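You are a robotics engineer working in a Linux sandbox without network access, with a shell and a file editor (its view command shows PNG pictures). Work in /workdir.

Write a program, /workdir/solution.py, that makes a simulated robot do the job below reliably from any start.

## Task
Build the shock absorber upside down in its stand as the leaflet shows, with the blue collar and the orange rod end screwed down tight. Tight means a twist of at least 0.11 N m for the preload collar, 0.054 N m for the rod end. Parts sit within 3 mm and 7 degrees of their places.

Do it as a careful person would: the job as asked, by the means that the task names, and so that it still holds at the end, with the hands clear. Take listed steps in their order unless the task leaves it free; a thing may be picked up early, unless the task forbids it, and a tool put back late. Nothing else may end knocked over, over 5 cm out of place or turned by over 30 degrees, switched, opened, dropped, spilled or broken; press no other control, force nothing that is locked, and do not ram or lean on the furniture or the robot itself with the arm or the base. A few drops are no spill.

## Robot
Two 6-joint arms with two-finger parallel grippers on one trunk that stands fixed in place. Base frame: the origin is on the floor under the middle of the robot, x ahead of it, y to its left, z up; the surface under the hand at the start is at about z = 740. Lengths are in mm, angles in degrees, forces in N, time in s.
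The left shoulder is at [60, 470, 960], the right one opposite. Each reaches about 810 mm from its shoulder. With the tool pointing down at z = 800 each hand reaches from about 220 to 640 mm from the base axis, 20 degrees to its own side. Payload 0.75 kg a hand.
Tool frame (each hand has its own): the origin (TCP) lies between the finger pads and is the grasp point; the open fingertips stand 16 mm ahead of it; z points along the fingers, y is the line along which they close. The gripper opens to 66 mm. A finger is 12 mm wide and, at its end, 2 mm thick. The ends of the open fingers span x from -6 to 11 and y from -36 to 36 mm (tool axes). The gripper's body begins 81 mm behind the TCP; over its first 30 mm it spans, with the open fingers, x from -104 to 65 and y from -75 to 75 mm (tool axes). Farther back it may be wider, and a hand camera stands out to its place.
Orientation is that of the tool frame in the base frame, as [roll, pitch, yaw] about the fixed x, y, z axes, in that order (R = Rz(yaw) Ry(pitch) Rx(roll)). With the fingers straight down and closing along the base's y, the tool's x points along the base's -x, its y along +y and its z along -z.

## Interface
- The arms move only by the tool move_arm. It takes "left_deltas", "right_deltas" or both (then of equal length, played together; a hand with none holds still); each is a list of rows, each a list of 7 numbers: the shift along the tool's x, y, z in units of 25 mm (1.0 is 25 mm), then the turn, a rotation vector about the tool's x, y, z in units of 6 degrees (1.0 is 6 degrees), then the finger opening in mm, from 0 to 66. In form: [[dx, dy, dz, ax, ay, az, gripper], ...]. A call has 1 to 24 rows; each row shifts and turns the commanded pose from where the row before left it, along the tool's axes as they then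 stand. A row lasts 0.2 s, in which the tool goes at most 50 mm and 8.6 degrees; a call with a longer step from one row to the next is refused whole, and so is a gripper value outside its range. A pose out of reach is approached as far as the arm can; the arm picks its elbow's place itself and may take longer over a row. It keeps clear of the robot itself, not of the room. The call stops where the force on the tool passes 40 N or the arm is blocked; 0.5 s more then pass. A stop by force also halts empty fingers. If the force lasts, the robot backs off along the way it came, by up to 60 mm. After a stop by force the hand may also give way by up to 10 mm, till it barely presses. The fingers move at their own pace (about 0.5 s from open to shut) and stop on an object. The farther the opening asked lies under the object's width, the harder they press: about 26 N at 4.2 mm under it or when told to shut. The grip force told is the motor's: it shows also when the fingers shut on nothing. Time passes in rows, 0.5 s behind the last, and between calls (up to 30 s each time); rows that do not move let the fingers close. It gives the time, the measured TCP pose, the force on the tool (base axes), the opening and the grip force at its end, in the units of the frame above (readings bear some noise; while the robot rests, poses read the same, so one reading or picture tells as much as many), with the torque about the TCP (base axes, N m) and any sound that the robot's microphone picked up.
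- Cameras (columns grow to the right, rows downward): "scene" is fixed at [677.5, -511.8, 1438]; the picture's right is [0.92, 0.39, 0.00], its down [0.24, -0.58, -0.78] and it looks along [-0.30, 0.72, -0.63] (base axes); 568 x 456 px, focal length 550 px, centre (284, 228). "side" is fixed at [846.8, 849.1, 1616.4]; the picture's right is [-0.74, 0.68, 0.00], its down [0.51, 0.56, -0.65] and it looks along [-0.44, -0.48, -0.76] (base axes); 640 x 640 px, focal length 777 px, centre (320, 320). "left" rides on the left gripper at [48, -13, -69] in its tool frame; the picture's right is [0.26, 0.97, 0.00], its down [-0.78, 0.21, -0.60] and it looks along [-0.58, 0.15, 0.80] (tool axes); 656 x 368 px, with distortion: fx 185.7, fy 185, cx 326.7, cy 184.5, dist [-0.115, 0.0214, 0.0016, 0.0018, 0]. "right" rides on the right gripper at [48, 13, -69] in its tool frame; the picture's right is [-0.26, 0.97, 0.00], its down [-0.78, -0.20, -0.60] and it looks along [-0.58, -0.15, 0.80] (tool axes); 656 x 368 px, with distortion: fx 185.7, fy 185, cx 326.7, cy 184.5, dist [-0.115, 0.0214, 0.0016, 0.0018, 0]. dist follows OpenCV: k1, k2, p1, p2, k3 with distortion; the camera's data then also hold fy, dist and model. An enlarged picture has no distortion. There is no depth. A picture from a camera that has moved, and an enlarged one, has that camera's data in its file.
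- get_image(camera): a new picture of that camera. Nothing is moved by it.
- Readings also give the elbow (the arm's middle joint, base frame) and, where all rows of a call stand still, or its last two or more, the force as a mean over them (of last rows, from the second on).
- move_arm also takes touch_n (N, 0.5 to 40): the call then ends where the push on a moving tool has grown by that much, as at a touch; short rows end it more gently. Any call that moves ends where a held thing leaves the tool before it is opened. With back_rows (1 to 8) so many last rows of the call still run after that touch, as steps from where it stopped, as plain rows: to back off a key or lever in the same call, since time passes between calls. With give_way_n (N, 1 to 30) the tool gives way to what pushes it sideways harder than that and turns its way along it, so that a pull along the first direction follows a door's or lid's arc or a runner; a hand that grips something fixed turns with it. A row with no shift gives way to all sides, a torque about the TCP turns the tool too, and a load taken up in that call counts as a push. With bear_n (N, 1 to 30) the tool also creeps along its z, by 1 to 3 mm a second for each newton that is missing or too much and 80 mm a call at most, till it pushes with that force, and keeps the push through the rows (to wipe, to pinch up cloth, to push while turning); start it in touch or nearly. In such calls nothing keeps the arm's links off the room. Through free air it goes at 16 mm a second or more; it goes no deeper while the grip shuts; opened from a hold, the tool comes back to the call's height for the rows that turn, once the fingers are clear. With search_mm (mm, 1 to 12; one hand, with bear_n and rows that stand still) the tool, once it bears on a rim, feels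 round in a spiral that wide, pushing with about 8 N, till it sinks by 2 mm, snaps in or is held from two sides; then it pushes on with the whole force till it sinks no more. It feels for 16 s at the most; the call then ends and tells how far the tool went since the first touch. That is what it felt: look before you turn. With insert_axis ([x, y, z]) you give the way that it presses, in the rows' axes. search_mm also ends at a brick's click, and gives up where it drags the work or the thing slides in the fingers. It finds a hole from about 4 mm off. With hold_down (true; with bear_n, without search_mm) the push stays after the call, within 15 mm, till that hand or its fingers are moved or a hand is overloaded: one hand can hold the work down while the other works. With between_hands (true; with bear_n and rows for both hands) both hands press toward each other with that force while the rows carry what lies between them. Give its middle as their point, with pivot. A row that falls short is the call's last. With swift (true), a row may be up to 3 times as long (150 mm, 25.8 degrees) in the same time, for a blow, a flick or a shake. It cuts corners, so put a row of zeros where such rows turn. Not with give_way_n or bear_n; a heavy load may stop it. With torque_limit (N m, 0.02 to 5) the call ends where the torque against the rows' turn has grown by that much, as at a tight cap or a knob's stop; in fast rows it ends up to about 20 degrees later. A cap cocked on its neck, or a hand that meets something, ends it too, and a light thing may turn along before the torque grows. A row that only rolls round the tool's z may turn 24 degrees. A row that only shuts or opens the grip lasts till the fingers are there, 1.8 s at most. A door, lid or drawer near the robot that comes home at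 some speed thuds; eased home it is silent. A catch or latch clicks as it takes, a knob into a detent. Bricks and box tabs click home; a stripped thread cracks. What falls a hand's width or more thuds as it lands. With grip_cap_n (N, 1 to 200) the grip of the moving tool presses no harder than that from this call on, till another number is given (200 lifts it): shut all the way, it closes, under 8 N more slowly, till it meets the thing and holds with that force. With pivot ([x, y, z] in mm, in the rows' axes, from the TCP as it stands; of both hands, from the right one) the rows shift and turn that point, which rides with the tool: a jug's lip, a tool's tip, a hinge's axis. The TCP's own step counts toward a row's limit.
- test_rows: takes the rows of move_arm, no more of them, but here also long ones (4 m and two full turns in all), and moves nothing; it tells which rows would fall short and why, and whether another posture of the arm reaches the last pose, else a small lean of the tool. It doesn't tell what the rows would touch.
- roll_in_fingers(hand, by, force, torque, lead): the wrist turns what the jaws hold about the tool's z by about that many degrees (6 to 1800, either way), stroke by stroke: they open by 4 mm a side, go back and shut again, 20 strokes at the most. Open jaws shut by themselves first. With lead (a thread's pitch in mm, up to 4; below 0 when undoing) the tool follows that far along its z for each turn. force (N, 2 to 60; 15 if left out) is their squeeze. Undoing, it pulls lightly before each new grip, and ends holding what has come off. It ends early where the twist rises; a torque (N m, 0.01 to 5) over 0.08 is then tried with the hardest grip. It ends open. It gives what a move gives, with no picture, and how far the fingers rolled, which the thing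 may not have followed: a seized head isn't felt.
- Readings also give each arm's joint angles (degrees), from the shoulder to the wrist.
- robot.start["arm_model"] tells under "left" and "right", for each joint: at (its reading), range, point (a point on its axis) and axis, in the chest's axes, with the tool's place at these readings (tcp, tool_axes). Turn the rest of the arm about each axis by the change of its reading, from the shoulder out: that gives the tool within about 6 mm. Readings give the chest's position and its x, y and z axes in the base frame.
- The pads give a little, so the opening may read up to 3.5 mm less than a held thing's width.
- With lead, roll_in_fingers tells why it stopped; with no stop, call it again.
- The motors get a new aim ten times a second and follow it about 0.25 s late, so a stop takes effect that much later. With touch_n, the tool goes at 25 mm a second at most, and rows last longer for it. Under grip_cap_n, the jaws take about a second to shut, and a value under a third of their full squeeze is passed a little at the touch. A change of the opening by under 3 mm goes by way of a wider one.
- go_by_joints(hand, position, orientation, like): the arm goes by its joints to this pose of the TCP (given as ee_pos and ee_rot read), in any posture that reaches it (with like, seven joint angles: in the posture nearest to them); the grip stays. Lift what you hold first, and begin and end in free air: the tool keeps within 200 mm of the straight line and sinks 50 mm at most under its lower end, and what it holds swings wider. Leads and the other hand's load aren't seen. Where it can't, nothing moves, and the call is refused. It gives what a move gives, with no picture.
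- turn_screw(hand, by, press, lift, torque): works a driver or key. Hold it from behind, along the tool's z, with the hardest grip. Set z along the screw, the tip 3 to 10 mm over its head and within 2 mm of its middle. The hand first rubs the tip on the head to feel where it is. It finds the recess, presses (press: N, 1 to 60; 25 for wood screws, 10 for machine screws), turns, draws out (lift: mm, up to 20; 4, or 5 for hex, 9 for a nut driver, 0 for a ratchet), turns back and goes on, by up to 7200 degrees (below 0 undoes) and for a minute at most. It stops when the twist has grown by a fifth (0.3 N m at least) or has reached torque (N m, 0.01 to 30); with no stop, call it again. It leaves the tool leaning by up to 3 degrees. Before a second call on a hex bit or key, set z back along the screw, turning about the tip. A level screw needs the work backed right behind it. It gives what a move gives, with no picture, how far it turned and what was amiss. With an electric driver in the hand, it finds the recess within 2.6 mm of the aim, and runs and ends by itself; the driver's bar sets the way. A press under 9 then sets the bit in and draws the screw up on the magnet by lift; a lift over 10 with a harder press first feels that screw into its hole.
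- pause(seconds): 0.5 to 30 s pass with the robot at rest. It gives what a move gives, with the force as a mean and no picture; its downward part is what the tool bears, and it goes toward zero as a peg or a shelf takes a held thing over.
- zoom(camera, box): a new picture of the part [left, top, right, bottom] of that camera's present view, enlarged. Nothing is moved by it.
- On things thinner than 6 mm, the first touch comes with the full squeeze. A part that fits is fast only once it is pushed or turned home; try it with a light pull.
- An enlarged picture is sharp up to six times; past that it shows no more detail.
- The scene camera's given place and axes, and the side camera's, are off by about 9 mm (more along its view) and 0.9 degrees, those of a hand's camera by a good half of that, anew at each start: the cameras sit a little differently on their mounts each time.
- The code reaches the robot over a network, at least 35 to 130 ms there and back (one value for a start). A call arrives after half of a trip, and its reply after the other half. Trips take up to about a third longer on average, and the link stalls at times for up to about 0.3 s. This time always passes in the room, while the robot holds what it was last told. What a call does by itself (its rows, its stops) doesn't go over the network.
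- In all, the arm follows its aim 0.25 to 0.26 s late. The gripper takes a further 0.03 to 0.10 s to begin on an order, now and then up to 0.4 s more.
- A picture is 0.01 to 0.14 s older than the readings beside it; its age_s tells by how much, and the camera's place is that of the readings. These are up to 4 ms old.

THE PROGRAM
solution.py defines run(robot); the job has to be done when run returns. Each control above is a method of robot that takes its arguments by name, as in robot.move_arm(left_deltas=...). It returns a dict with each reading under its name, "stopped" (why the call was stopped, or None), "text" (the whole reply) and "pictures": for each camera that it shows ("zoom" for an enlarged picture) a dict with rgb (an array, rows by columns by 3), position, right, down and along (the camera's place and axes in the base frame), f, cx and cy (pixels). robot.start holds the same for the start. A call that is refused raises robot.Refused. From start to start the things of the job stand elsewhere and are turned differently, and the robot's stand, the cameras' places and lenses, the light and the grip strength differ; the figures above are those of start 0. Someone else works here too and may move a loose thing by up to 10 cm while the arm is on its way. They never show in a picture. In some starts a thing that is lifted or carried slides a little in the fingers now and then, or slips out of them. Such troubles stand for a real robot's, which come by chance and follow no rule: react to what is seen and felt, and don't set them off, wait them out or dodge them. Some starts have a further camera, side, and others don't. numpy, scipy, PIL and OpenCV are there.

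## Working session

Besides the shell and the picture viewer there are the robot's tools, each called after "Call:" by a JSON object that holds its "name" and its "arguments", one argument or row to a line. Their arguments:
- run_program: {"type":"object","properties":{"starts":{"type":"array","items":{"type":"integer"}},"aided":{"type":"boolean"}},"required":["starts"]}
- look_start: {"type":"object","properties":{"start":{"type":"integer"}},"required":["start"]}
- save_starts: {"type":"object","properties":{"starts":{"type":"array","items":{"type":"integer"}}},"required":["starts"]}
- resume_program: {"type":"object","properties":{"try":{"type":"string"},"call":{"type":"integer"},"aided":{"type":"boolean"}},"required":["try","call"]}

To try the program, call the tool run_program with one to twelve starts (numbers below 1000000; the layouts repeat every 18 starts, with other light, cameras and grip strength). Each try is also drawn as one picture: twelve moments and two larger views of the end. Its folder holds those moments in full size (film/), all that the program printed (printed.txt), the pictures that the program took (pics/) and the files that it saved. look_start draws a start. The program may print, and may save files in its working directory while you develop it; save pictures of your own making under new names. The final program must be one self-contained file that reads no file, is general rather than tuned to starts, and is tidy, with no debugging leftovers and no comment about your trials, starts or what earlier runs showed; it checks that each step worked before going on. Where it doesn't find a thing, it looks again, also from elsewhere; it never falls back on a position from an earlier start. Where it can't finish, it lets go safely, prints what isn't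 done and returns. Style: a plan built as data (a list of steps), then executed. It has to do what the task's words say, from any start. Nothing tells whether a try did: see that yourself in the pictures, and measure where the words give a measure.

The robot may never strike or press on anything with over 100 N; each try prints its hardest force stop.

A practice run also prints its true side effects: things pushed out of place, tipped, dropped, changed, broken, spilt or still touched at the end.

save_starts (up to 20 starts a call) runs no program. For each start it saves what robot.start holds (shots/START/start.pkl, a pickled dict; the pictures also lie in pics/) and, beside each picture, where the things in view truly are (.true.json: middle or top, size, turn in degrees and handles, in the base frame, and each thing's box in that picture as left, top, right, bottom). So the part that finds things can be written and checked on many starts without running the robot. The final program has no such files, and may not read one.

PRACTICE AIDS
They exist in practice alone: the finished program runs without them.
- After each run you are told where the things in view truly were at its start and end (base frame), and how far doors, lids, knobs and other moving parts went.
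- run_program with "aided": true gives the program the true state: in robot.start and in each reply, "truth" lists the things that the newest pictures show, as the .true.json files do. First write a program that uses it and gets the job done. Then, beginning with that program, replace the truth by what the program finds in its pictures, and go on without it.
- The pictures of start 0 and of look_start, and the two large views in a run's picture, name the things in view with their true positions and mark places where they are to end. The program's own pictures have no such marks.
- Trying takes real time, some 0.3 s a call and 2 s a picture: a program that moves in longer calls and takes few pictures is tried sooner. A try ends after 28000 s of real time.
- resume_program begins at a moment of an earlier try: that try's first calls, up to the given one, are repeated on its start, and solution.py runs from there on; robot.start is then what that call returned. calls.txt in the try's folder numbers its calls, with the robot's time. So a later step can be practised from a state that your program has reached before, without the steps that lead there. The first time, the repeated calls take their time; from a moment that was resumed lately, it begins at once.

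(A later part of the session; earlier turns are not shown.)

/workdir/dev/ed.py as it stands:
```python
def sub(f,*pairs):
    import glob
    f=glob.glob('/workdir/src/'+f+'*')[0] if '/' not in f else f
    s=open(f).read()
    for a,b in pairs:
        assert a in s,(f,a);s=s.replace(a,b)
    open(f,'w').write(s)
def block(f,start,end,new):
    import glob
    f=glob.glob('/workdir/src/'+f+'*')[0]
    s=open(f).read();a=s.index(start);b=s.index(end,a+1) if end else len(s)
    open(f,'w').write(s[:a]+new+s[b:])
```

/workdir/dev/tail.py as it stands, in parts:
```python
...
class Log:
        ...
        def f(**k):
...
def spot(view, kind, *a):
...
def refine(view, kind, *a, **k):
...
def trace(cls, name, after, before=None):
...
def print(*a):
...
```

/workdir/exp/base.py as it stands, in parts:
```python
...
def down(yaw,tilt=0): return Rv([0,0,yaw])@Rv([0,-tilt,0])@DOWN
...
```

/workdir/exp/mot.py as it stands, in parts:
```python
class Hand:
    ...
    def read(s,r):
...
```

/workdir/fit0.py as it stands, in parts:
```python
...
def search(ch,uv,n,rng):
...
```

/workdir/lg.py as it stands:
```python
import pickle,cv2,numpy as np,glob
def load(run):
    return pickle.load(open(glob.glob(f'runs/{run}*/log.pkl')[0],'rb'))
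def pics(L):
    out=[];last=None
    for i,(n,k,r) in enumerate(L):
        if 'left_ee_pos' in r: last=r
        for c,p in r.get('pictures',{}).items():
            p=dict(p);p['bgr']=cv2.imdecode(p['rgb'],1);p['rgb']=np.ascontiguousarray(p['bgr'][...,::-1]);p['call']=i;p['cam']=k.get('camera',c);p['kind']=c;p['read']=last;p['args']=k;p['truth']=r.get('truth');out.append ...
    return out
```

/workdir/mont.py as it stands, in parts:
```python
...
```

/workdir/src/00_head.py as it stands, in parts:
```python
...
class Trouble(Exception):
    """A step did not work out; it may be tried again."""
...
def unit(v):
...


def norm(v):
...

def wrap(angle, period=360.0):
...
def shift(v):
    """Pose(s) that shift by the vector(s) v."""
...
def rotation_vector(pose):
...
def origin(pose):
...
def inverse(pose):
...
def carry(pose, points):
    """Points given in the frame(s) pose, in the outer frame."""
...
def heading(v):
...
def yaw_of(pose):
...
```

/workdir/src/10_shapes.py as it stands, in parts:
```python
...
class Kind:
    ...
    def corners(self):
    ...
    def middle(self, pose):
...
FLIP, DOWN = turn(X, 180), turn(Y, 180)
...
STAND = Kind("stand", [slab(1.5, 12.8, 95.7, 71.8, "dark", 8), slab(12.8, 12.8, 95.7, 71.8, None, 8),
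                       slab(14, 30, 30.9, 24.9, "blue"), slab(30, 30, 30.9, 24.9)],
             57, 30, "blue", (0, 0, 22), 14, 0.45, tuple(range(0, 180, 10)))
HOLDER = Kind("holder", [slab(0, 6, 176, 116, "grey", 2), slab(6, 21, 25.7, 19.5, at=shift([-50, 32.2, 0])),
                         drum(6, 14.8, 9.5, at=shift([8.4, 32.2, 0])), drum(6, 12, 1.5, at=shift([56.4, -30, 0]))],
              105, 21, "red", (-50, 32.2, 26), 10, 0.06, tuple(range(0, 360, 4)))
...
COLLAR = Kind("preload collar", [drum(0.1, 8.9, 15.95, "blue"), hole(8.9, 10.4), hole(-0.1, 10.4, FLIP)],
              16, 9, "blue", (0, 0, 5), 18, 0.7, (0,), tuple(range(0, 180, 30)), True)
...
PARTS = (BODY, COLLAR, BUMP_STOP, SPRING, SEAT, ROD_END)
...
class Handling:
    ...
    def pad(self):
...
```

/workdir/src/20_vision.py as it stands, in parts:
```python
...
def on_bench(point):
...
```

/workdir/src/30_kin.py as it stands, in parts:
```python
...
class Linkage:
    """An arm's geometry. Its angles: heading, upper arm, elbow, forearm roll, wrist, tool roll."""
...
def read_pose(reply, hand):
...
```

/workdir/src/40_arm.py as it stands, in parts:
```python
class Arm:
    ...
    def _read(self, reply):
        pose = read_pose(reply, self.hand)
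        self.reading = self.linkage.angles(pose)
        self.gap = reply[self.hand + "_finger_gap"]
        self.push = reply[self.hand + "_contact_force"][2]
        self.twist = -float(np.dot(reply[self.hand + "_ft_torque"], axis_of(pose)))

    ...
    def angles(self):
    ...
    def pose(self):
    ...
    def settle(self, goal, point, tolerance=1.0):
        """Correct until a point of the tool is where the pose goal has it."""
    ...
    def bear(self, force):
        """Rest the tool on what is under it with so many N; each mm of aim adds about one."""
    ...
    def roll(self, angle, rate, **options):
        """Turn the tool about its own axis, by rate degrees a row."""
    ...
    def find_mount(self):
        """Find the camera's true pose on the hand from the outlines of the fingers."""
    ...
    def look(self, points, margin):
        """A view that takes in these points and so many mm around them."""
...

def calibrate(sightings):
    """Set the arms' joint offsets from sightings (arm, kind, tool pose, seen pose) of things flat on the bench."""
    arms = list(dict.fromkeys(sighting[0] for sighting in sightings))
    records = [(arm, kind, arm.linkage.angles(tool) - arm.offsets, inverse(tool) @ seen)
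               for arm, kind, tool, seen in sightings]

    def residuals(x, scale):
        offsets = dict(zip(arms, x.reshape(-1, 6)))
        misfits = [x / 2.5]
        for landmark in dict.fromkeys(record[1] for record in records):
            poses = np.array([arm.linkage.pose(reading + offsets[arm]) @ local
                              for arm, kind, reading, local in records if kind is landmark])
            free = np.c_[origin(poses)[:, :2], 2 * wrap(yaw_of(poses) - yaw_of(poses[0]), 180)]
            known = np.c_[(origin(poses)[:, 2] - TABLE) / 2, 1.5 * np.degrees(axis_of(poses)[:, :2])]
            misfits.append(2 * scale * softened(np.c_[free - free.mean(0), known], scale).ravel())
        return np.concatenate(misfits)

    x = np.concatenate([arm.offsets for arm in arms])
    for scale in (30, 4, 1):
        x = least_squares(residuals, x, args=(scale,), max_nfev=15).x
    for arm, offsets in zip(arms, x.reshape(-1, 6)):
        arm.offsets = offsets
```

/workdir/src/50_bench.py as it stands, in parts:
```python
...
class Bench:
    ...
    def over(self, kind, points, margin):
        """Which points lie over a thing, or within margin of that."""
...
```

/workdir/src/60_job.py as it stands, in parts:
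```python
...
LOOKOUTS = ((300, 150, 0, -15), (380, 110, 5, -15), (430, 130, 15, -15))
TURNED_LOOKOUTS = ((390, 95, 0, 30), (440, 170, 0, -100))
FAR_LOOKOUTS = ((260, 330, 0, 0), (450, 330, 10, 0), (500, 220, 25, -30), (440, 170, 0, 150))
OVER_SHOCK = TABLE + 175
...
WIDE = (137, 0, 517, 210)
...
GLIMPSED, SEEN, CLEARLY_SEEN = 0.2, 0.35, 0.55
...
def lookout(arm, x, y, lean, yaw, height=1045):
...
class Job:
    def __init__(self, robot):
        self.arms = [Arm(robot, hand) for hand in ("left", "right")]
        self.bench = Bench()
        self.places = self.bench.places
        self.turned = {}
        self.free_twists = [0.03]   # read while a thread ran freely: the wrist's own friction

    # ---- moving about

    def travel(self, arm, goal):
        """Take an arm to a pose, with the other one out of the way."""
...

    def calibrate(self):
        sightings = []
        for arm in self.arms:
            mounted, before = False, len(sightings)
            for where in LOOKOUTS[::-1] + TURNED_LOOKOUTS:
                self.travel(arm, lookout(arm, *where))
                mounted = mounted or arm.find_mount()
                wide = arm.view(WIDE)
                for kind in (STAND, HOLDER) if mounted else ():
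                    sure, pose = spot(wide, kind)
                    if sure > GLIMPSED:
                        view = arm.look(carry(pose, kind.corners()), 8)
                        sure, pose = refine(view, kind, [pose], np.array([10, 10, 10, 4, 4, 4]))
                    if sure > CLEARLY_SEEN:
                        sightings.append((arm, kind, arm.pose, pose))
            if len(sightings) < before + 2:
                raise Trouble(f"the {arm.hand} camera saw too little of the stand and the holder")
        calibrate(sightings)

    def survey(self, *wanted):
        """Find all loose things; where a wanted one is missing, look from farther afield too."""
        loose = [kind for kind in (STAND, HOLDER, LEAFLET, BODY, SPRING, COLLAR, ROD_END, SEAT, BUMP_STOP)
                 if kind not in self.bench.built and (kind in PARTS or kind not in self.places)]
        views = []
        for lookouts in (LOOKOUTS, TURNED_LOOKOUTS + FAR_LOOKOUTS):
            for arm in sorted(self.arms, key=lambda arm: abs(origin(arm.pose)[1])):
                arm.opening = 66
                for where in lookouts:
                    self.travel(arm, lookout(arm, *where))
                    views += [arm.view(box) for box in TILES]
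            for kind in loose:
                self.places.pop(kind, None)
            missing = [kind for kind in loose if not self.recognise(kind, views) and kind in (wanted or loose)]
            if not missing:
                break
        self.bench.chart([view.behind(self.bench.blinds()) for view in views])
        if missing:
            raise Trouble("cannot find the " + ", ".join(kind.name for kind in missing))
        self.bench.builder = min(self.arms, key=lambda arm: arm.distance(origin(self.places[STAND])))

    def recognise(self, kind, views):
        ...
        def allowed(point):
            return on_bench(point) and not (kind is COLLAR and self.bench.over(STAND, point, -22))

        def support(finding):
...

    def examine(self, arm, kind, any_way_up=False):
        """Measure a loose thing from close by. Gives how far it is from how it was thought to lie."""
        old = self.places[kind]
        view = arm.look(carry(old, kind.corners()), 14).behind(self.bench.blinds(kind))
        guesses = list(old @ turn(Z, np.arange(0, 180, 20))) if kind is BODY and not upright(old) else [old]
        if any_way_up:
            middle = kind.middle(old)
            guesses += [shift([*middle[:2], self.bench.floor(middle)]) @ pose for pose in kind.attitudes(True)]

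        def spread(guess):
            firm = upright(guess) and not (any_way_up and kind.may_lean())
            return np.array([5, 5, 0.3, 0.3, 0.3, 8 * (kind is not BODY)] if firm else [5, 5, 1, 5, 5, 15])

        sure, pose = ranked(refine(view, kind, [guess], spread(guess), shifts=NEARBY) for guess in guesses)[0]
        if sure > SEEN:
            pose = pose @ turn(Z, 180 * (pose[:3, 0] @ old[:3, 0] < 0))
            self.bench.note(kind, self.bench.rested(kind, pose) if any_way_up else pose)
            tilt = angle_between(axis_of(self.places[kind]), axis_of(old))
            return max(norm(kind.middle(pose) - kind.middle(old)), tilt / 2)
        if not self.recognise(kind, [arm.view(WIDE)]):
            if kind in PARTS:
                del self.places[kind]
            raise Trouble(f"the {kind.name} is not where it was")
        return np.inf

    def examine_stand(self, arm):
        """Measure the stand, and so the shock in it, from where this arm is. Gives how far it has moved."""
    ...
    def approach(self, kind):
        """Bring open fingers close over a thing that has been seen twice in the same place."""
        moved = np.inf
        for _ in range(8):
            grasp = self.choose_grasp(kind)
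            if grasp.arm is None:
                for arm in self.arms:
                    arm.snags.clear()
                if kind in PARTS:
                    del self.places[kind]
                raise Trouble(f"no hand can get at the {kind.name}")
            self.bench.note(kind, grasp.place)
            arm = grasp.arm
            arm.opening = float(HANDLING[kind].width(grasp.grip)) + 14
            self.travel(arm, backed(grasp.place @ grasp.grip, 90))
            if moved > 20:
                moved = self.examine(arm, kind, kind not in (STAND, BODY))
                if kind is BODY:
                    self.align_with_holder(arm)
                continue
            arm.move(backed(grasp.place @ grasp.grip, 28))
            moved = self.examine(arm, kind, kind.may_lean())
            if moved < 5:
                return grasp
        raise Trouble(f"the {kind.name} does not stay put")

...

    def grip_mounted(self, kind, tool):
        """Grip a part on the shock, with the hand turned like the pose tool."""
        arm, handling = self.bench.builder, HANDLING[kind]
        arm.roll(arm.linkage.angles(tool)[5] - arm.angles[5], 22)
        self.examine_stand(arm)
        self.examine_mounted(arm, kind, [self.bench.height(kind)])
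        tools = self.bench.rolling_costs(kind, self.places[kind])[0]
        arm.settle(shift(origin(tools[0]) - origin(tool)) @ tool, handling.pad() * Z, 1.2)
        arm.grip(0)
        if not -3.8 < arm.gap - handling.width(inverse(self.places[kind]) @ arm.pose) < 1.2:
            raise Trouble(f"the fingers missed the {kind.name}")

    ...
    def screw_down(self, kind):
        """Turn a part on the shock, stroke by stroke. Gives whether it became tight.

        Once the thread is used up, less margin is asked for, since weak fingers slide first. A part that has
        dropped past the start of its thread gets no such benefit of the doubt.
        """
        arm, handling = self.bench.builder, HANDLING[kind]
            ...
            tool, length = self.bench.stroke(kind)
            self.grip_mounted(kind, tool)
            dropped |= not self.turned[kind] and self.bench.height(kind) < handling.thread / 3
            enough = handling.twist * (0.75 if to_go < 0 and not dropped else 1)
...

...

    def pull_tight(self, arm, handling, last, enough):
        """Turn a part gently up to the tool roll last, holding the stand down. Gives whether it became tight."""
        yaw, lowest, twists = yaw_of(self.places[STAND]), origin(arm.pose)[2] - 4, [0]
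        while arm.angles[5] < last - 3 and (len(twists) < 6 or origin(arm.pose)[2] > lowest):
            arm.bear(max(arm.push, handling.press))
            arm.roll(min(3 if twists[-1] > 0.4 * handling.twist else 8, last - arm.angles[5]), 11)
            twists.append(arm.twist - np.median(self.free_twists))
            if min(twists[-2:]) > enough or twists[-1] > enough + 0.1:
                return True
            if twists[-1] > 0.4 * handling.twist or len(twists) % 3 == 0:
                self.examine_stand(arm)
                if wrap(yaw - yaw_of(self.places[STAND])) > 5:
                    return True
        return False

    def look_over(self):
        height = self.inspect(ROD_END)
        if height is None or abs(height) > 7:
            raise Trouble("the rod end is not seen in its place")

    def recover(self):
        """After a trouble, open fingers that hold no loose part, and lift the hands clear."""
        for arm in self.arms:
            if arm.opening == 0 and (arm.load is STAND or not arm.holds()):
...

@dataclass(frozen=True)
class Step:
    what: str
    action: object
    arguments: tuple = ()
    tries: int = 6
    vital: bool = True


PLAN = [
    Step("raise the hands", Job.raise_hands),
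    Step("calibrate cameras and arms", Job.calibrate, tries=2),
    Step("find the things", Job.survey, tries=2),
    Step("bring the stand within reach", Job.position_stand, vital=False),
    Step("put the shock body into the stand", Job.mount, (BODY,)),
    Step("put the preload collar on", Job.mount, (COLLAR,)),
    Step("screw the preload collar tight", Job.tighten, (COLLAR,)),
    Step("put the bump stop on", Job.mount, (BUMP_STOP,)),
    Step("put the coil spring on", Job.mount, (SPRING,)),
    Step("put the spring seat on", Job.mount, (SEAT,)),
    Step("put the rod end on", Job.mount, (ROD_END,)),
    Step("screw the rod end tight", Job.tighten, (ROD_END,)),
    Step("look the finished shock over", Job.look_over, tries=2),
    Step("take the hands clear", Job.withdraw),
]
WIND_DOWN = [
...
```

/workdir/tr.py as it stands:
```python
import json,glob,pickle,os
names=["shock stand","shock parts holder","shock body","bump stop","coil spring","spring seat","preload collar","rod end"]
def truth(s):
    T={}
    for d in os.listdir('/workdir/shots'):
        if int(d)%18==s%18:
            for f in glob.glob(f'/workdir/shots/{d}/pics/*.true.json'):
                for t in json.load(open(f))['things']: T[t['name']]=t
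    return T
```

```bash
cd /workdir/dev; export OMP_NUM_THREADS=1 OPENBLAS_NUM_THREADS=1; cat > kq.py <<'E'
from lib import *
np.set_printoptions(precision=3)
for run in ('035_start160','035_start179','035_start154','035_start177','035_start166','034_start175'):
  L=pickle.load(open(f'/workdir/runs/{run}/log.pkl','rb'))
  for h in ('left','right'):
    lk=Linkage(L[0][2],h);D=[];T=[]
    for n,k,r in L:
        if h+'_deltas' in k and 'qc' in r:
            q=r['q'];P=lk.pose(q);Pd=lk.pose(q+.01*np.eye(6))
            J=np.c_[origin(Pd-P)/1000,np.radians(rotation_vector(Pd@inverse(P)))]/np.radians(.01)
            T.append(-J@np.r_[r[h+'_contact_force'],r[h+'_ft_torque']]);D.append(r['qc']-q)
    D=np.diff(np.array(D),axis=0);T=np.diff(np.array(T),axis=0)
    m=abs(D).max(1)<5;D=D[m];T=T[m]
    K=(D*T).sum(0)/(D*D).sum(0);print(run,h,len(D),'Nm/deg',K,'r',np.array([np.corrcoef(D[:,i],T[:,i])[0,1] for i in range(6)]))
K=np.array([1.4,1.4,1.4,.2,.2,.2])
E
python kq.py
```

```text
035_start160 left 444 Nm/deg [0.412 0.977 1.527 0.14  1.034 0.054] r [0.169 0.427 0.298 0.158 0.365 0.415]
035_start160 right 103 Nm/deg [0.225 0.897 1.334 0.12  0.967 0.023] r [0.094 0.576 0.348 0.171 0.319 0.15 ]
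035_start179 left 458 Nm/deg [0.587 1.116 2.202 0.197 0.822 0.067] r [0.297 0.527 0.539 0.194 0.326 0.473]
035_start179 right 47 Nm/deg [-0.23   0.408  2.061  0.212  0.287  0.002] r [-0.238  0.337  0.445  0.473  0.075  0.034]
035_start154 left 396 Nm/deg [0.286 0.901 2.095 0.16  0.636 0.06 ] r [0.125 0.483 0.449 0.179 0.229 0.377]
035_start154 right 98 Nm/deg [0.363 0.404 2.762 0.129 1.116 0.033] r [0.164 0.22  0.511 0.183 0.26  0.197]
035_start177 left 366 Nm/deg [0.257 1.014 1.813 0.067 0.855 0.055] r [0.088 0.402 0.369 0.078 0.304 0.386]
035_start177 right 77 Nm/deg [-0.06   0.677  2.755 -0.032  0.297  0.044] r [-0.026  0.343  0.655 -0.059  0.088  0.332]
035_start166 left 477 Nm/deg [0.613 0.891 2.2   0.077 0.562 0.073] r [0.184 0.319 0.41  0.085 0.16  0.479]
035_start166 right 52 Nm/deg [ 0.172  0.357  3.909  0.063  0.45  -0.007] r [ 0.146  0.239  0.753  0.183  0.106 -0.081]
034_start175 left 464 Nm/deg [0.566 0.782 0.148 0.252 1.145 0.067] r [0.192 0.218 0.035 0.25  0.31  0.482]
034_start175 right 93 Nm/deg [ 0.361  0.955  2.517  0.052  0.909 -0.009] r [ 0.1    0.522  0.545  0.097  0.307 -0.051]
```

```bash
cd /workdir/dev; export OMP_NUM_THREADS=1 OPENBLAS_NUM_THREADS=1; cat > tw4.py <<'E'
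from lib import *
rows=[]
for d in sorted(sum([glob.glob(f'/workdir/runs/{b}_*') for b in sys.argv[1:]],[])):
    try: tr=open(d+'/trace.txt').read().split('\n');L=pickle.load(open(d+'/log.pkl','rb'))
    except Exception: continue
    if any('FAKE FLIP' in l for l in tr): continue
    n='preload collar'
    i=[k for k,l in enumerate(tr) if 'leave '+n in l]
    if not i: continue
    j=[l for l in tr[i[-1]:] if 'wind True' in l]
    if not j: continue
    c1=int(j[0][:4]);g=[int(l[:4]) for l in tr[i[-1]:] if 'grip left 0' in l and int(l[:4])<c1];s=''
    for a,b in list(zip(g,g[1:]+[c1+1]))[3:]:
        R=[L[c] for c in range(a,b) if 'left_ee_pos' in L[c][2] and L[c][2]['left_grasp_force']>5]
        p0=np.array(R[0][2]['left_ee_pos']);u=unit((p0-[60,470,0])*[1,1,0]);v=np.cross(Z,u)
        k=next((k for k,r in enumerate(R) if r[2]['left_contact_force'][2]>12.5),None)
        if k is None: continue
        e=np.array(R[k][2]['left_ee_pos'])-p0;f=np.array(R[-3][2]['left_ee_pos'])-p0
        s+=f" | {wrap(yaw_of(read_pose(R[k][2],'left'))-heading(u),360):.0f}deg g{R[0][2]['left_finger_gap']} r{e@u:.0f} t{e@v:.0f} z{e[2]:.0f} > r{f@u:.0f} t{f@v:.0f} z{f[2]:.0f}"
    rows.append((norm((p0-[60,470,0])[:2]),f"{d[-3:]} grip {L[g[0]][2]['left_grasp_force']:.0f}"+s))
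for g,s in sorted(rows): print(f'{g:.0f}',s[:170])
E
python tw4.py 030 033 034 035
```

```text
365 180 grip 22 | -124deg g30.1 r0 t1 z-3 > r1 t1 z-9 | -23deg g31.1 r3 t-1 z-6 > r3 t-3 z-7 | -17deg g31.1 r1 t-0 z-2 > r5 t-2 z-11
372 126 grip 33 | -23deg g30.7 r1 t-0 z-0 > r2 t0 z-5 | -18deg g30.7 r2 t-0 z-2 > r3 t-2 z-8 | -25deg g30.7 r1 t0 z-1 > r4 t-3 z-8
372 162 grip 33 | -124deg g29.9 r2 t0 z-2 > r3 t-1 z-2
403 179 grip 21 | 112deg g30.2 r1 t-1 z-6 > r1 t-1 z-6 | -57deg g30.9 r2 t-2 z-5 > r3 t-10 z-8 | -51deg g30.8 r2 t-3 z-9 > r3 t-5 z-11
406 161 grip 33 | 84deg g30.7 r1 t1 z-1 > r1 t1 z-1 | -57deg g30.7 r1 t-0 z-1 > r1 t-0 z-1
406 125 grip 33 | 83deg g30.7 r0 t1 z-1 > r2 t2 z-3 | -56deg g30.0 r1 t-0 z-0 > r2 t-1 z-2
423 168 grip 33 | -132deg g29.7 r2 t-0 z-1 > r2 t-1 z-2
423 132 grip 33 | -112deg g30.2 r1 t0 z-1 > r1 t1 z-2
432 154 grip 22 | -134deg g30.4 r0 t0 z-3 > r1 t1 z-4
448 170 grip 28 | -177deg g30.7 r1 t0 z-1 > r2 t-1 z-4 | -31deg g29.9 r2 t-1 z-1 > r3 t-2 z-2
448 134 grip 24 | -166deg g30.2 r2 t-0 z-2 > r2 t-1 z-2
452 152 grip 33 | 34deg g30.4 r1 t1 z-2 > r1 t1 z-2 | -34deg g29.9 r2 t-0 z-1 > r1 t-1 z-4 | -38deg g30.2 r1 t-1 z-3 > r1 t-1 z-3
456 173 grip 33 | -158deg g30.7 r3 t0 z-1 > r3 t-2 z-4 | -89deg g30.2 r0 t-0 z-1 > r1 t0 z-6
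456 155 grip 31 | 173deg g30.2 r1 t-0 z-1 > r1 t-1 z-2
457 137 grip 25 | -146deg g31.0 r2 t0 z-2 > r3 t-1 z-2
467 124 grip 33 | -142deg g30.7 r2 t1 z-3 > r3 t-0 z-4 | -35deg g30.4 r2 t-0 z-2 > r2 t-1 z-4
470 160 grip 24 | -143deg g31.0 r3 t2 z-7 > r6 t1 z-11 | -32deg g30.1 r5 t-2 z-10 > r4 t-4 z-10 | -36deg g31.0 r5 t-3 z-1 > r7 t-10 z-9
473 187 grip 27 | -92deg g31.0 r1 t0 z-1 > r3 t1 z-4 | -19deg g30.7 r3 t0 z-1 > r5 t-3 z-4 | -23deg g30.7 r1 t-0 z-1 > r3 t-3 z-6 | -26deg g31.0 r1 t0 z-0 > r5 t-3 z-5
474 133 grip 31 | -91deg g29.7 r1 t0 z-1 > r2 t1 z-2
476 151 grip 25 | -92deg g31.0 r1 t-1 z-3 > r1 t1 z-10 | -21deg g30.4 r7 t-1 z-4 > r7 t-4 z-4 | -25deg g30.7 r3 t-2 z-5 > r5 t-4 z-9
476 147 grip 21 | -123deg g30.4 r1 t-0 z-1 > r3 t-1 z-7 | -76deg g30.8 r2 t-4 z-9 > r2 t-6 z-10
478 129 grip 33 | -114deg g30.0 r1 t-0 z-0 > r1 t0 z-2
479 165 grip 25 | -83deg g30.8 r1 t-0 z-1 > r1 t0 z-4 | -72deg g30.0 r2 t-0 z-1 > r2 t-2 z-4
494 174 grip 24 | -126deg g30.9 r1 t0 z-1 > r4 t1 z-9 | -24deg g30.9 r6 t-1 z-3 > r8 t-6 z-4 | -28deg g30.8 r3 t-1 z-3 > r5 t-4 z-6
504 176 grip 27 | -155deg g30.9 r1 t1 z-1 > r4 t-0 z-3 | -87deg g30.2 r4 t-0 z-1 > r3 t-0 z-2
507 177 grip 33 | -105deg g30.2 r1 t-0 z-1 > r1 t-0 z-2
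508 158 grip 24 | -146deg g30.7 r2 t0 z-2 > r2 t-0 z-3
509 128 grip 24 | -154deg g30.4 r1 t1 z-1 > r1 t1 z-3
512 164 grip 33 | -143deg g30.7 r0 t0 z-0 > r2 t-1 z-3
539 167 grip 26 | -156deg g30.0 r1 t0 z-1 > r2 t-0 z-2
540 149 grip 31 | -166deg g30.1 r2 t1 z-1 > r3 t0 z-2
541 131 grip 33 | -166deg g30.0 r0 t0 z-1 > r0 t-0 z-1
541 130 grip 33 | 71deg g30.5 r1 t1 z-2 > r1 t2 z-2 | -67deg g30.1 r1 t0 z-0 > r1 t0 z-0
545 166 grip 33 | 72deg g31.0 r0 t0 z-2 > r1 t0 z-2 | -27deg g30.7 r2 t-0 z-1 > r5 t-2 z-4 | -30deg g29.8 r4 t0 z-1 > r5 t0 z-1
550 148 grip 34 | 82deg g30.7 r1 t1 z-2 > r2 t1 z-4 | -26deg g30.4 r1 t-1 z-0 > r2 t-2 z-2
566 153 grip 33 | -91deg g30.1 r0 t-1 z-1 > r0 t0 z-1
570 181 grip 33 | -91deg g30.0 r1 t1 z-1 > r2 t1 z-1
570 127 grip 23 | -90deg g30.2 r1 t1 z-1 > r3 t1 z-2
574 163 grip 21 | -101deg g30.7 r1 t-1 z-4 > r2 t1 z-10 | -26deg g30.4 r5 t-3 z-11 > r5 t-6 z-10 | -23deg g30.1 r6 t-2 z-3 > r6 t-2 z-3
582 157 grip 33 | -91deg g31.0 r1 t0 z-2 > r6 t1 z-7 | -21deg g29.9 r1 t-1 z0 > r0 t-0 z0
585 139 grip 33 | -92deg g30.8 r1 t-1 z-0 > r2 t0 z-4
585 175 grip 30 | -92deg g30.5 r3 t-1 z-1 > r4 t1 z-9 | -21deg g30.8 r1 t-0 z-2 > r4 t-5 z-10 | -24deg g30.0 r1 t-0 z-1 > r3 t-2 z-6 | -23deg g30.8 r6 t-3 z-5 > r7 t-5 z-5
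```

```bash
cd /workdir/dev; export OMP_NUM_THREADS=1 OPENBLAS_NUM_THREADS=1; awk '/STEP put the bump/{f=1} /STEP put the coil/{f=0} f' ../runs/035_start154/trace.txt | grep -v "see bump stop 0.[0-4]" | cut -c1-260 | head -60
```

```text
 263 STEP put the bump stop on  t=426 real=834 cpu=74 slid=[0. 0. 0.]
 263     grasp bump stop 9.3 right direct=False lean 10 q [ 42. -24.  50.   0.  54.  -2.]
 267     travel right [479. -88. 847.] err [-4.   7.  -4.3] q [ 43. -34.  52.  -0.  63.  -1.]
 268       see bump stop 0.89 [492.3 -76.6 745.4] y-0.6 t0.2 | err [-13.7  -0.6   0.4] y117 t0
 268       see bump stop 0.88 [492.5 -76.5 745. ] y0.5 t0.2 | err [-13.5  -0.5  -0. ] y117 t0
 268     grasp bump stop 9.3 right direct=False lean 10 q [ 42. -24.  49.  -0.  55.   2.]
 269     travel right [481. -86. 847.] err [-0.4 -0.5 -4.5] q [ 42. -35.  54.  -0.  61.   2.]
 271       see bump stop 0.69 [493.3 -75.7 746.3] y-154.5 t0.4 | err [-12.7   0.3   1.3] y117 t0
 272       settle [-1.9 -1.6 11.7] [-0.3  0.2 -0.7] ang 0.1 F3
 277       settle [0.2 0.6 4.7] [0.5 1.1 2.9] [0.8 1.3 2.9] [0.4 1.  3. ] [0.5 0.4 3.4] ang 0.2 F-3
 278       see bump stop 0.66 [493.4 -75.8 748. ] y-152.5 t0.4 | err [-12.6   0.2   3. ] y117 t0
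 287       settle [0.3 0.4 1.7] [0.1 0.1 1.4] [0.  0.1 1.4] [0.1 0.  1.2] [-0.1 -0.   1.4] [-2.  -1.6  1. ] [-2.  -1.5  1.4] [1.8 1.3 4.5] [2.1 0.9 4.5] [ 0.7 -0.6  3.9] ang 0.0 F1
put the bump stop on: the fingers do not get down to the bump stop
 288     grasp bump stop 9.5 right direct=False lean 10 q [ 44. -23.  47.  -6.  58.  33.]
 289     travel right [479. -79. 850.] err [-0.6 -1.5 -1.6] q [ 45. -34.  50.  -6.  65.  33.]
 290       see bump stop 0.81 [491.  -77.  747.9] y100.8 t0.1 | err [-15.   -1.    2.9] y117 t0
 290       see bump stop 0.87 [492.6 -77.  744.7] y-1.8 t0.2 | err [-13.4  -1.   -0.3] y117 t0
 290     grasp bump stop 9.5 right direct=False lean 10 q [ 44. -22.  46.  -7.  58.  41.]
 291     travel right [478. -79. 847.] err [1.8 1.3 3.5] q [ 45. -33.  48.  -7.  67.  42.]
 293       see bump stop 0.69 [494.  -77.2 745.9] y172.1 t0.3 | err [-12.   -1.2   0.9] y117 t0
 297       settle [-1.4  1.8 13.4] [1.5 3.7 2.6] [-0.5 -1.9 -3.6] [ 0.2 -3.2 -2.9] [ 0.7 -0.1  0.5] ang 0.1 F-2
 307       settle [-0.3  2.6  7.5] [0.2 2.5 3.2] [0.2 2.6 3.2] [ 0.8 -1.2  5.3] [ 0.5 -1.7  5.6] [-1.6 -0.2  5.9] [0.2 1.2 6.1] [ 1.6 -0.6  5.4] [-0.7 -1.1  4.6] [ 0.2 -0.1  3.3] ang 0.4 F2
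 308       see bump stop 0.51 [494.6 -76.9 746.6] y172.8 t0.2 | err [-11.4  -0.9   1.6] y117 t0
 318       settle [-0.4 -0.4  2.6] [-0.2 -0.3  2.7] [0.4 0.8 2.5] [1.  1.5 2.8] [1.4 2.  2.7] [1.4 2.1 2.6] [1.3 2.1 2.5] [1.3 2.1 2.6] [1.2 1.5 2.7] [-2.6 -3.4  2.6] [-1.4 -1.9  4.8] ang 0.5 F2
put the bump stop on: the fingers do not get down to the bump stop
 319     grasp bump stop 10.6 right direct=False lean 10 q [  45.  -22.   46.   -8.   60. -130.]
 321     travel right [474. -77. 847.] err [ 1.  -0.5  1.8] q [  46.  -33.   48.   -8.   68. -131.]
 322       see bump stop 0.69 [491.2 -76.5 746.6] y102.3 t0.2 | err [-14.8  -0.5   1.6] y117 t0
 322       see bump stop 0.73 [491.1 -76.4 744.7] y5.2 t0.1 | err [-14.9  -0.4  -0.3] y117 t0
 322       see bump stop 0.54 [492.7 -76.8 746.7] y75.8 t91.6 | err [-13.3  -0.8   1.7] y117 t0
 322     grasp bump stop 10.5 right direct=False lean 10 q [  45.  -23.   48.   -8.   58. -133.]
 323     travel right [470. -77. 846.] err [-1.3 -0.7 -1.7] q [  46.  -33.   50.   -8.   66. -133.]
 325       see bump stop 0.57 [490.2 -76.3 745.5] y1.5 t0.3 | err [-15.8  -0.3   0.5] y117 t0
 327       settle [-1.7  1.2 12.8] [1.  1.4 2.5] [ 0.2 -0.9 -1.8] ang 0.4 F1
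 338       settle [-0.7  0.6  4.4] [0.4 2.1 3.5] [0.3 1.8 3.6] [0.3 1.6 3.7] [-1.4 -3.1  4.1] [ 0.9 -0.9  6.9] [1.7 0.4 7.1] [0.8 0.3 6.8] [0.7 0.4 6.8] [0.5 0.2 6.7] [-0.7  0.6  5.1] ang 0.1 F2
 339       see bump stop 0.56 [489.6 -75.2 746. ] y2.3 t0.5 | err [-16.4   0.8   1. ] y117 t0
 348       settle [-0.1 -0.5  4.6] [0.1 0.1 3.2] [0.1 0.9 3. ] [0.1 0.4 3.2] [ 0.2 -0.1  3.2] [-1.8 -1.7  7.7] [ 0.3  1.2 11. ] [-0.3  0.2  5.8] [-1.  -0.8  3.3] [-0.   0.3  3.1] ang 0.2 F2
 349       grip right 0 -> 12.1
 350       see bump stop 0.88 [490.9 -74.8 752.2] y1.9 t0.2 | err [-15.1   0.2   4.2] y114 t1
 350       in hand [ 4.7 -0.1  9.1] axis [9.9 0. ] gap 12.1
 350       trim right -2.4
 352       see bump stop 0.87 [490.5 -75.5 778. ] y2.0 t1.2 | err [-15.5  -0.5   2. ] y114 t1
 352       in hand [ 4.5 -0.2  9.4] axis [10.8 -0. ] gap 12.1
 352   set_down bump stop
 354     travel right [299.  30. 786.] err [1.3 1.6 6.3] q [ 64. -26.  47.   0.  69.  64.]
 355       see bump stop 0.84 [296.5  31.7 782.6] y-179.9 t11.1 | err [-12.5  -1.3   1.6] y-68 t10
 355       in hand [ 4.5 -0.1  9.4] axis [11.2  0. ] gap 12.1
 362       lower to 740.7 False (0.9,-0.3,9.0|1) (2.1,2.3,6.2|2) (2.1,3.2,2.6|3) (2.2,3.3,2.4|9) (2.2,3.2,2.4|4) (2.2,3.1,2.5|2)
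 364     grasp bump stop 0.5 left direct=True lean 0 q [-62. -33.  68.   0.  55.  13.]
 369     travel left [297.  27. 848.] err [ 6.7  1.1 -8.9] q [-61. -41.  64.   1.  67.  13.]
 370       see bump stop 0.95 [298.5  35.2 745.4] y-0.8 t0.1 | err [-11.5   0.2   0.4] y-68 t0
 370       see bump stop 0.95 [298.6  35.1 745. ] y-0.7 t0.1 | err [-11.4   0.1   0. ] y-68 t0
 370       see bump stop 0.52 [297.7  36.4 747. ] y32.3 t79.3 | err [-12.3   1.4   2. ] y-68 t0
 370     grasp bump stop 0.5 left direct=True lean 0 q [-61. -34.  69.  -0.  55.   0.]
 371     travel left [300.  32. 848.] err [ 0.   1.4 -0.7] q [-61. -43.  67.  -0.  66.   0.]
 373       see bump stop 0.97 [298.7  35.2 745.7] y147.7 t0.1 | err [-11.3   0.2   0.7] y-68 t0
 376       settle [ 0.3  1.2 13.5] [ 0.4  1.  -3.4] [-0.1  1.6 -3.1] [-0.3  0.2 -2.1] ang 0.2 F-3
 378       settle [-0.2 -0.4  4.8] [0.2 0.3 0.1] ang 0.1 F2
 379       see bump stop 0.92 [299.   35.1 745.4] y148.6 t0.2 | err [-11.    0.1   0.4] y-68 t0
 379       settle [-0.2  0.4  0.3] ang 0.1 F0
```

```bash
cd /workdir/dev; export OMP_NUM_THREADS=1 OPENBLAS_NUM_THREADS=1; cat > cs.py <<'E'
import glob,re,numpy as np
rows=[];F=[]
for d in sorted(glob.glob('/workdir/runs/02[789]_*')+glob.glob('/workdir/runs/03[0345]_*')):
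    try: tr=open(d+'/trace.txt').read().split('STEP find')[0].split('\n')
    except Exception: continue
    S=[];arm=None;off=''
    for l in tr:
        if 'travel' in l: arm=l.split()[2]
        if 'offsets' in l: off=l[12:]
        m=re.search(r'see (\w+) ([\d.]+) \[(.*?)\] y(\S+) t\S+ \| err \[(.*?)\]',l)
        if m:
            s=(arm,m[1],float(m[2]),np.array(m[3].split(),float),float(m[4]),np.linalg.norm(np.array(m[5].split(),float)))
            if s[5]>70: F.append((s[2],s[1],d[-3:]))
            elif s[2]>.55: S.append(s)
    o='';D=Y=0
    for k in ('stand','holder'):
        K=[s for s in S if s[1]==k]
        if not K: o+=' none';continue
        b=max(K,key=lambda s:s[2]);D=max(D,*[np.linalg.norm(s[3]-b[3]) for s in K]);Y=max(Y,*[abs((s[4]-b[4]+90)%180-90) for s in K])
        o+=f" {k} {sum(s[0]=='left' for s in K)}+{sum(s[0]=='right' for s in K)}"
    rows.append((D,Y,sum(s[0]=='right' for s in S),d[-12:]+o+off))
for i,r in ((0,-1),(1,-1),(2,1)):
    for x in sorted(rows,key=lambda x:r*x[i])[:7]: print(f'{x[0]:.0f} {x[1]:.0f}',x[3])
    print()
print(sorted(F)[::-1][:14])
E
python cs.py
```

```text
54 7 035_start160 stand 4+5 holder 5+5 [-1.2  0.5 -0.5  3.8 -0.   0.3] [-0.9 -0.4  0.5  2.7 -1.3 -6. ]
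54 7 030_start124 stand 4+5 holder 5+5 [-1.2  0.1  0.2  3.9 -0.2  0.8] [-0.7  0.1 -0.4  2.8 -0.8 -5.6]
53 8 /027_start88 stand 5+4 holder 5+5 [-0.9  0.1  0.2  3.7 -0.3  0.8] [-0.8  0.1 -0.3  2.6 -0.8 -5.9]
50 7 029_start106 stand 5+3 holder 5+5 [-1.2  0.1  0.2  3.8 -0.3  0.6] [-0.6  0.  -0.2  2.6 -0.9 -5.4]
48 4 029_start109 stand 5+4 holder 3+5 [-1.1 -0.   0.5  4.   2.7  3.5] [-0.3 -0.2  0.2  2.   2.1  0.7]
48 3 030_start127 stand 5+4 holder 1+5 [-0.9 -0.1  0.7  4.   2.4  3.5] [-0.4  0.  -0.   2.   1.9  0.4]
48 3 033_start163 stand 5+4 holder 2+5 [-1.1  0.1  0.3  3.9  2.8  3.3] [-0.3 -0.3  0.4  2.   2.1  0.7]

53 8 /027_start88 stand 5+4 holder 5+5 [-0.9  0.1  0.2  3.7 -0.3  0.8] [-0.8  0.1 -0.3  2.6 -0.8 -5.9]
54 7 035_start160 stand 4+5 holder 5+5 [-1.2  0.5 -0.5  3.8 -0.   0.3] [-0.9 -0.4  0.5  2.7 -1.3 -6. ]
50 7 029_start106 stand 5+3 holder 5+5 [-1.2  0.1  0.2  3.8 -0.3  0.6] [-0.6  0.  -0.2  2.6 -0.9 -5.4]
54 7 030_start124 stand 4+5 holder 5+5 [-1.2  0.1  0.2  3.9 -0.2  0.8] [-0.7  0.1 -0.4  2.8 -0.8 -5.6]
29 7 /027_start82 stand 5+1 holder 5+4 [ 0.3 -0.1  0.1  0.2  2.6  6.8] [-1.1 -0.8  1.3  3.2  1.  -0.3]
19 7 /027_start87 stand 5+4 holder 4+5 [ 0.8 -0.5  0.8 -2.2  0.   2.7] [-0.2 -0.5  0.7  0.3  0.4 -4.8]
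21 7 034_start159 stand 5+4 holder 4+5 [ 0.8 -0.4  0.8 -2.1  0.   2.5] [-0.2 -0.2  0.1  0.4  0.8 -5. ]

16 4 033_start162 stand 4+0 holder 5+2 [-1.3 -0.4  0.9  2.1 -1.5  1.9] [-0.9 -0.   1.3  1.   0.2 -1.3]
16 4 035_start180 stand 4+0 holder 4+2 [-22.    0.    0.3   2.   -1.2   1.9] [-10.3   4.9  12.3  20.8  19.3  21.5]
17 4 /027_start90 stand 4+0 holder 5+3 [-1.7  0.4 -0.2  2.3 -1.   1.3] [-0.9  0.3  0.2  0.4  0.9 -2. ]
16 4 028_start108 stand 4+0 holder 4+3 [-0.6 -0.3  0.9  2.  -1.3  2.1] [ 0.   0.9 -0.5 -0.1  0.3 -1. ]
16 4 029_start108 stand 4+0 holder 4+3 [-0.6 -0.3  0.9  2.  -1.4  2.2] [-0.5  1.3 -1.   0.4  0.6 -1.4]
16 4 030_start126 stand 4+0 holder 5+3 [-1.   0.   0.3  2.  -1.1  1.9] [-0.2  0.8 -0.6 -0.1  1.  -1.2]
43 4 029_start107 stand 4+0 holder 3+4 [ 0.2  0.7 -1.9 -1.7 -2.8  1.5] [-0.7  1.2 -1.5 -1.  -0.  -2.8]

[(0.58, 'stand', '180'), (0.49, 'holder', '110'), (0.48, 'stand', '169'), (0.41, 'stand', '162'), (0.41, 'stand', '108'), (0.41, 'holder', '158'), (0.39, 'holder', '125'), (0.39, 'holder', '107'), (0.38, 'stand', '150'), (0.38, 'stand', '115'), (0.38, 'holder', 't90'), (0.37, 'stand', 't78'), (0.37, 'holder', '168'), (0.37, 'holder', '165')]
```

```bash
cd /workdir/dev; export OMP_NUM_THREADS=1 OPENBLAS_NUM_THREADS=1
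python - <<'E'
from ed import *
sub('40',('''def calibrate(sightings):
    """Set the arms' joint offsets from sightings (arm, kind, tool pose, seen pose) of things flat on the bench."""
    arms = list(dict.fromkeys(sighting[0] for sighting in sightings))
    records = [(arm, kind, arm.linkage.angles(tool) - arm.offsets, inverse(tool) @ seen)
               for arm, kind, tool, seen in sightings]
''','''@dataclass
class Sighting:
    """A thing flat on the bench, as an arm with these joint readings saw it in its tool's frame."""

    arm: Arm
    kind: Kind
    sure: float
    reading: np.ndarray
    local: np.ndarray

    def pose(self, offsets=0):
        return self.arm.linkage.pose(self.reading + offsets) @ self.local


def credible(sightings):
    """The sightings that roughly agree with the surest one of the same thing."""
    surest = {each.kind: each.pose() for each in sorted(sightings, key=lambda each: each.sure)}
    errors = [inverse(surest[each.kind]) @ each.pose() for each in sightings]
    return [each for each, error in zip(sightings, errors)
            if norm(origin(error)) < 100 and abs(wrap(yaw_of(error), 180)) < 25]


def calibrate(arms, sightings):
    """Set the arms' joint offsets so that all sightings show the things level, on the bench and in one place."""
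'''),
('''        for landmark in dict.fromkeys(record[1] for record in records):
            poses = np.array([arm.linkage.pose(reading + offsets[arm]) @ local
                              for arm, kind, reading, local in records if kind is landmark])
''','''        for kind in dict.fromkeys(each.kind for each in sightings):
            poses = np.array([each.pose(offsets[each.arm]) for each in sightings if each.kind is kind])
'''),
('''in one place."""

    def residuals''','''in one place."""
    def residuals'''),
('''        self.push = reply''','''        self.squeeze = reply[self.hand + "_grasp_force"]
        self.push = reply'''))
block('60','    def calibrate(self)','    def survey','''    def calibrate(self):
        sightings = []
        for arm in self.arms:
            mounted, count = False, 0
            for where in LOOKOUTS[::-1] + TURNED_LOOKOUTS + INNER_LOOKOUTS:
                if count >= 5 and where in INNER_LOOKOUTS:
                    break
                self.travel(arm, lookout(arm, *where))
                mounted = mounted or arm.find_mount()
                sightings += self.landmarks(arm) if mounted else []
                count = sum(each.arm is arm for each in credible(sightings))
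            if count < 2:
                raise Trouble(f"the {arm.hand} camera saw too little of the stand and the holder")
        calibrate(self.arms, credible(sightings))

    def landmarks(self, arm):
        """Sightings of the stand and the holder from where an arm is."""
        wide = arm.view(WIDE)
        for kind in (STAND, HOLDER):
            sure, pose = spot(wide, kind)
            if sure > GLIMPSED:
                view = arm.look(carry(pose, kind.corners()), 8)
                sure, pose = refine(view, kind, [pose], np.array([10, 10, 10, 4, 4, 4]))
            if sure > CLEARLY_SEEN:
                yield Sighting(arm, kind, sure, arm.reading, inverse(arm.pose) @ pose)

''')
sub('60',('''FAR_LOOKOUTS = ''','''INNER_LOOKOUTS = ((330, 50, 0, -60), (300, 30, 0, 0), (280, 60, 0, 60))
FAR_LOOKOUTS = '''),
# dead ends
('''        self.turned = {}
''','''        self.dead_ends = []         # (kind, point) where a part seemed to be but could not be had
        self.turned = {}
'''),
('''        self.free_twists = [0.03]   # read while a thread ran freely: the wrist's own friction
''','''        self.free_twists = [0.03]   # read while a thread ran freely: the wrist's own friction
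        self.firmest = np.inf       # the push that the fingers pass on without sliding
'''),
('''        if missing:
            raise Trouble("cannot find''','''        if missing:
            self.dead_ends.clear()
            raise Trouble("cannot find'''),
('''            return on_bench(point) and not (kind is COLLAR and self.bench.over(STAND, point, -22))
''','''            in_vain = sum(other is kind and norm((point - end)[:2]) < 15 for other, end in self.dead_ends)
            return on_bench(point) and in_vain < 2 and not (kind is COLLAR and self.bench.over(STAND, point, -22))
'''),
('''    def examine(self, arm, kind, any_way_up''','''    def give_up(self, kind):
        """Forget where a part seemed to be, so that it is sought anew."""
        if kind in PARTS:
            self.dead_ends.append((kind, kind.middle(self.places.pop(kind))))

    def examine(self, arm, kind, any_way_up'''),
('''            if kind in PARTS:
                del self.places[kind]
            raise Trouble(f"the {kind.name} is not where''','''            self.give_up(kind)
            raise Trouble(f"the {kind.name} is not where'''),
('''                if kind in PARTS:
                    del self.places[kind]
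                raise Trouble(f"no hand''','''                self.give_up(kind)
                raise Trouble(f"no hand'''),
('''        raise Trouble(f"the {kind.name} does not stay put")''','''        self.give_up(kind)
        raise Trouble(f"the {kind.name} does not stay put")'''),
# last pull
('''    def grip_mounted(self, kind, tool):
        """Grip a part on the shock, with the hand turned like the pose tool."""''','''    def grip_mounted(self, kind, tool, spinning=False):
        """Grip a part on the shock, with the hand turned like the pose tool.

        To be spun it has to lie on the hand's axis; the middle of the pads holds it better.
        """'''),
('''        arm.settle(shift(origin(tools[0]) - origin(tool)) @ tool, handling.pad() * Z, 1.2)
''','''        goal = shift(origin(tools[0]) - origin(tool)) @ tool @ shift(-X * (0 if spinning else handling.pad_x))
        arm.settle(goal, handling.pad() * Z, 1.2)
'''),
('''            self.grip_mounted(kind, tool)
            dropped''','''            length = length if to_go > 60 else min(length, 100)
            self.grip_mounted(kind, tool, length > 100)
            dropped'''),
("    tries: int = 6","    tries: int = 8"))
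block('60','    def pull_tight','    def look_over','''    def pull_tight(self, arm, handling, last, enough):
        """Turn a part gently up to the tool roll last, holding the stand down. Gives whether it became tight.

        Fingers that have slid on the part no longer tell its twist; they press less the next time.
        """
        yaw, start, twists = yaw_of(self.places[STAND]), arm.pose, [0]
        press = min(handling.press, self.firmest, arm.squeeze / 2)
        while arm.angles[5] < last - 3:
            arm.bear(max(arm.push, press))
            if norm(origin(arm.pose - start)) > 4.5 and (press > 8 or len(twists) > 6):
                self.firmest = max(8, press - 3.5)
                break
            arm.roll(min(3 if twists[-1] > 0.4 * handling.twist else 8, last - arm.angles[5]), 11)
            twists.append(arm.twist - np.median(self.free_twists))
            if min(twists[-2:]) > enough or twists[-1] > enough + 0.1:
                return True
            if twists[-1] > 0.4 * handling.twist or len(twists) % 3 == 0:
                self.examine_stand(arm)
                if wrap(yaw - yaw_of(self.places[STAND])) > 5:
                    return True
        return False

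''')
E
grep -n "calibrate\|grasp_force" mock.py scene.py rp.py | head; cat mock.py | head -50
```

```text
mock.py:34:        if step.action in (Job.calibrate,Job.survey): continue
rp.py:1:# replay of an unaided run's pictures: calibrate + survey, gives a Job
rp.py:24:        J.calibrate();J.survey();B=J.bench
# whole plan on an ideal robot with vision stubbed: finds crashes and planning dead ends
import lib
from scene import *
import traceback
class V:
    def __init__(s): s.blinds=[]
    def behind(s,b): return s
    def boldness(s,a,b,c): return np.zeros(len(c))
class Gap(float):
    def __sub__(s,o): return 0.
class M:
    Refused=KeyboardInterrupt;start=st
    def __init__(s): s.P={h:read_pose(st,h) for h in ('left','right')};s.g={h:66. for h in s.P};s.rows=0;s.calls=0;s.kind=STAND;s.tw=0
    def move_arm(s,left_deltas=None,right_deltas=None,**k):
        h='left' if left_deltas else 'right';s.calls+=1;K=s.J.arms[h=='right'].linkage
        for r in left_deltas or right_deltas:
            r=np.array(r);assert norm(r[:3])<=2 and (norm(r[3:6])*6<=8.6 or (not r[:5].any() and abs(r[5])<=4)),r
            s.P[h]=s.P[h]@shift(r[:3]*25)@turn(r[3:6]*6);s.g[h]=r[6] or Gap(HANDLING[s.kind].widths[1]-1);s.rows+=1
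            q=K.angles(s.P[h]);assert ((q>K.low)&(q<K.high)).all() and q[2]>5,q
            if not r[6] and not r[:5].any(): s.tw+=r[5]*6
        o={'stopped':None,'text':''};H=HANDLING[s.kind]
        for h,P in s.P.items(): o.update({h+'_ee_pos':origin(P),h+'_ee_rot':Rotation.from_matrix(P[:3,:3]).as_euler('xyz',degrees=True),h+'_finger_gap':s.g[h],h+'_contact_force':[0,0,0],h+'_ft_torque':[0,0,.5*(H.pitch>0 and s.tw>H.winding())]})
        return o
Arm.PLAY=Arm.PLAY*float(os.environ.get("P",0));Arm.view=lambda s,b:V();Arm.bear=lambda s,f:None
lib.refine=lambda v,k,g,*a,**kw:(.5 if 'axes' in kw else .9,g[len(g)//2 if len(a)>3 else 0]);lib.fit=lambda s,p,*a:p
_r=Bench.route;HI=[]
def route(s,a,g): p=_r(s,a,g);HI.append(round(origin(a.linkage.pose(p))[:,2].max()-max(origin(g)[2],origin(a.pose)[2])));return p
Bench.route=route
def go(s,prep=None,upto=None):
    J,B,A=scene(s);m=M();m.J=J;t0=time.time();HI.clear()
    if prep: prep(J,B)
    for a in A:a.robot=m;a.snags.append(shift([300,0,1500]))
    for step in PLAN:
        if step.action in (Job.calibrate,Job.survey): continue
        if step.arguments and m.kind is not step.arguments[0]:
            if m.kind is upto: break
            m.kind=step.arguments[0];m.tw=0
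        try:
            if not perform(m,J,replace(step,tries=2)): print(s,'FAILED',step.what);return False
        except Exception: print(s,traceback.format_exc()[-900:]);return False
    print(s,'ok calls',m.calls,'rows',m.rows,'cpu',round(time.time()-t0),'detours',[h for h in HI if h>70],flush=True);return True
if __name__=='__main__':
    for s in eval(sys.argv[1]): go(s)
```

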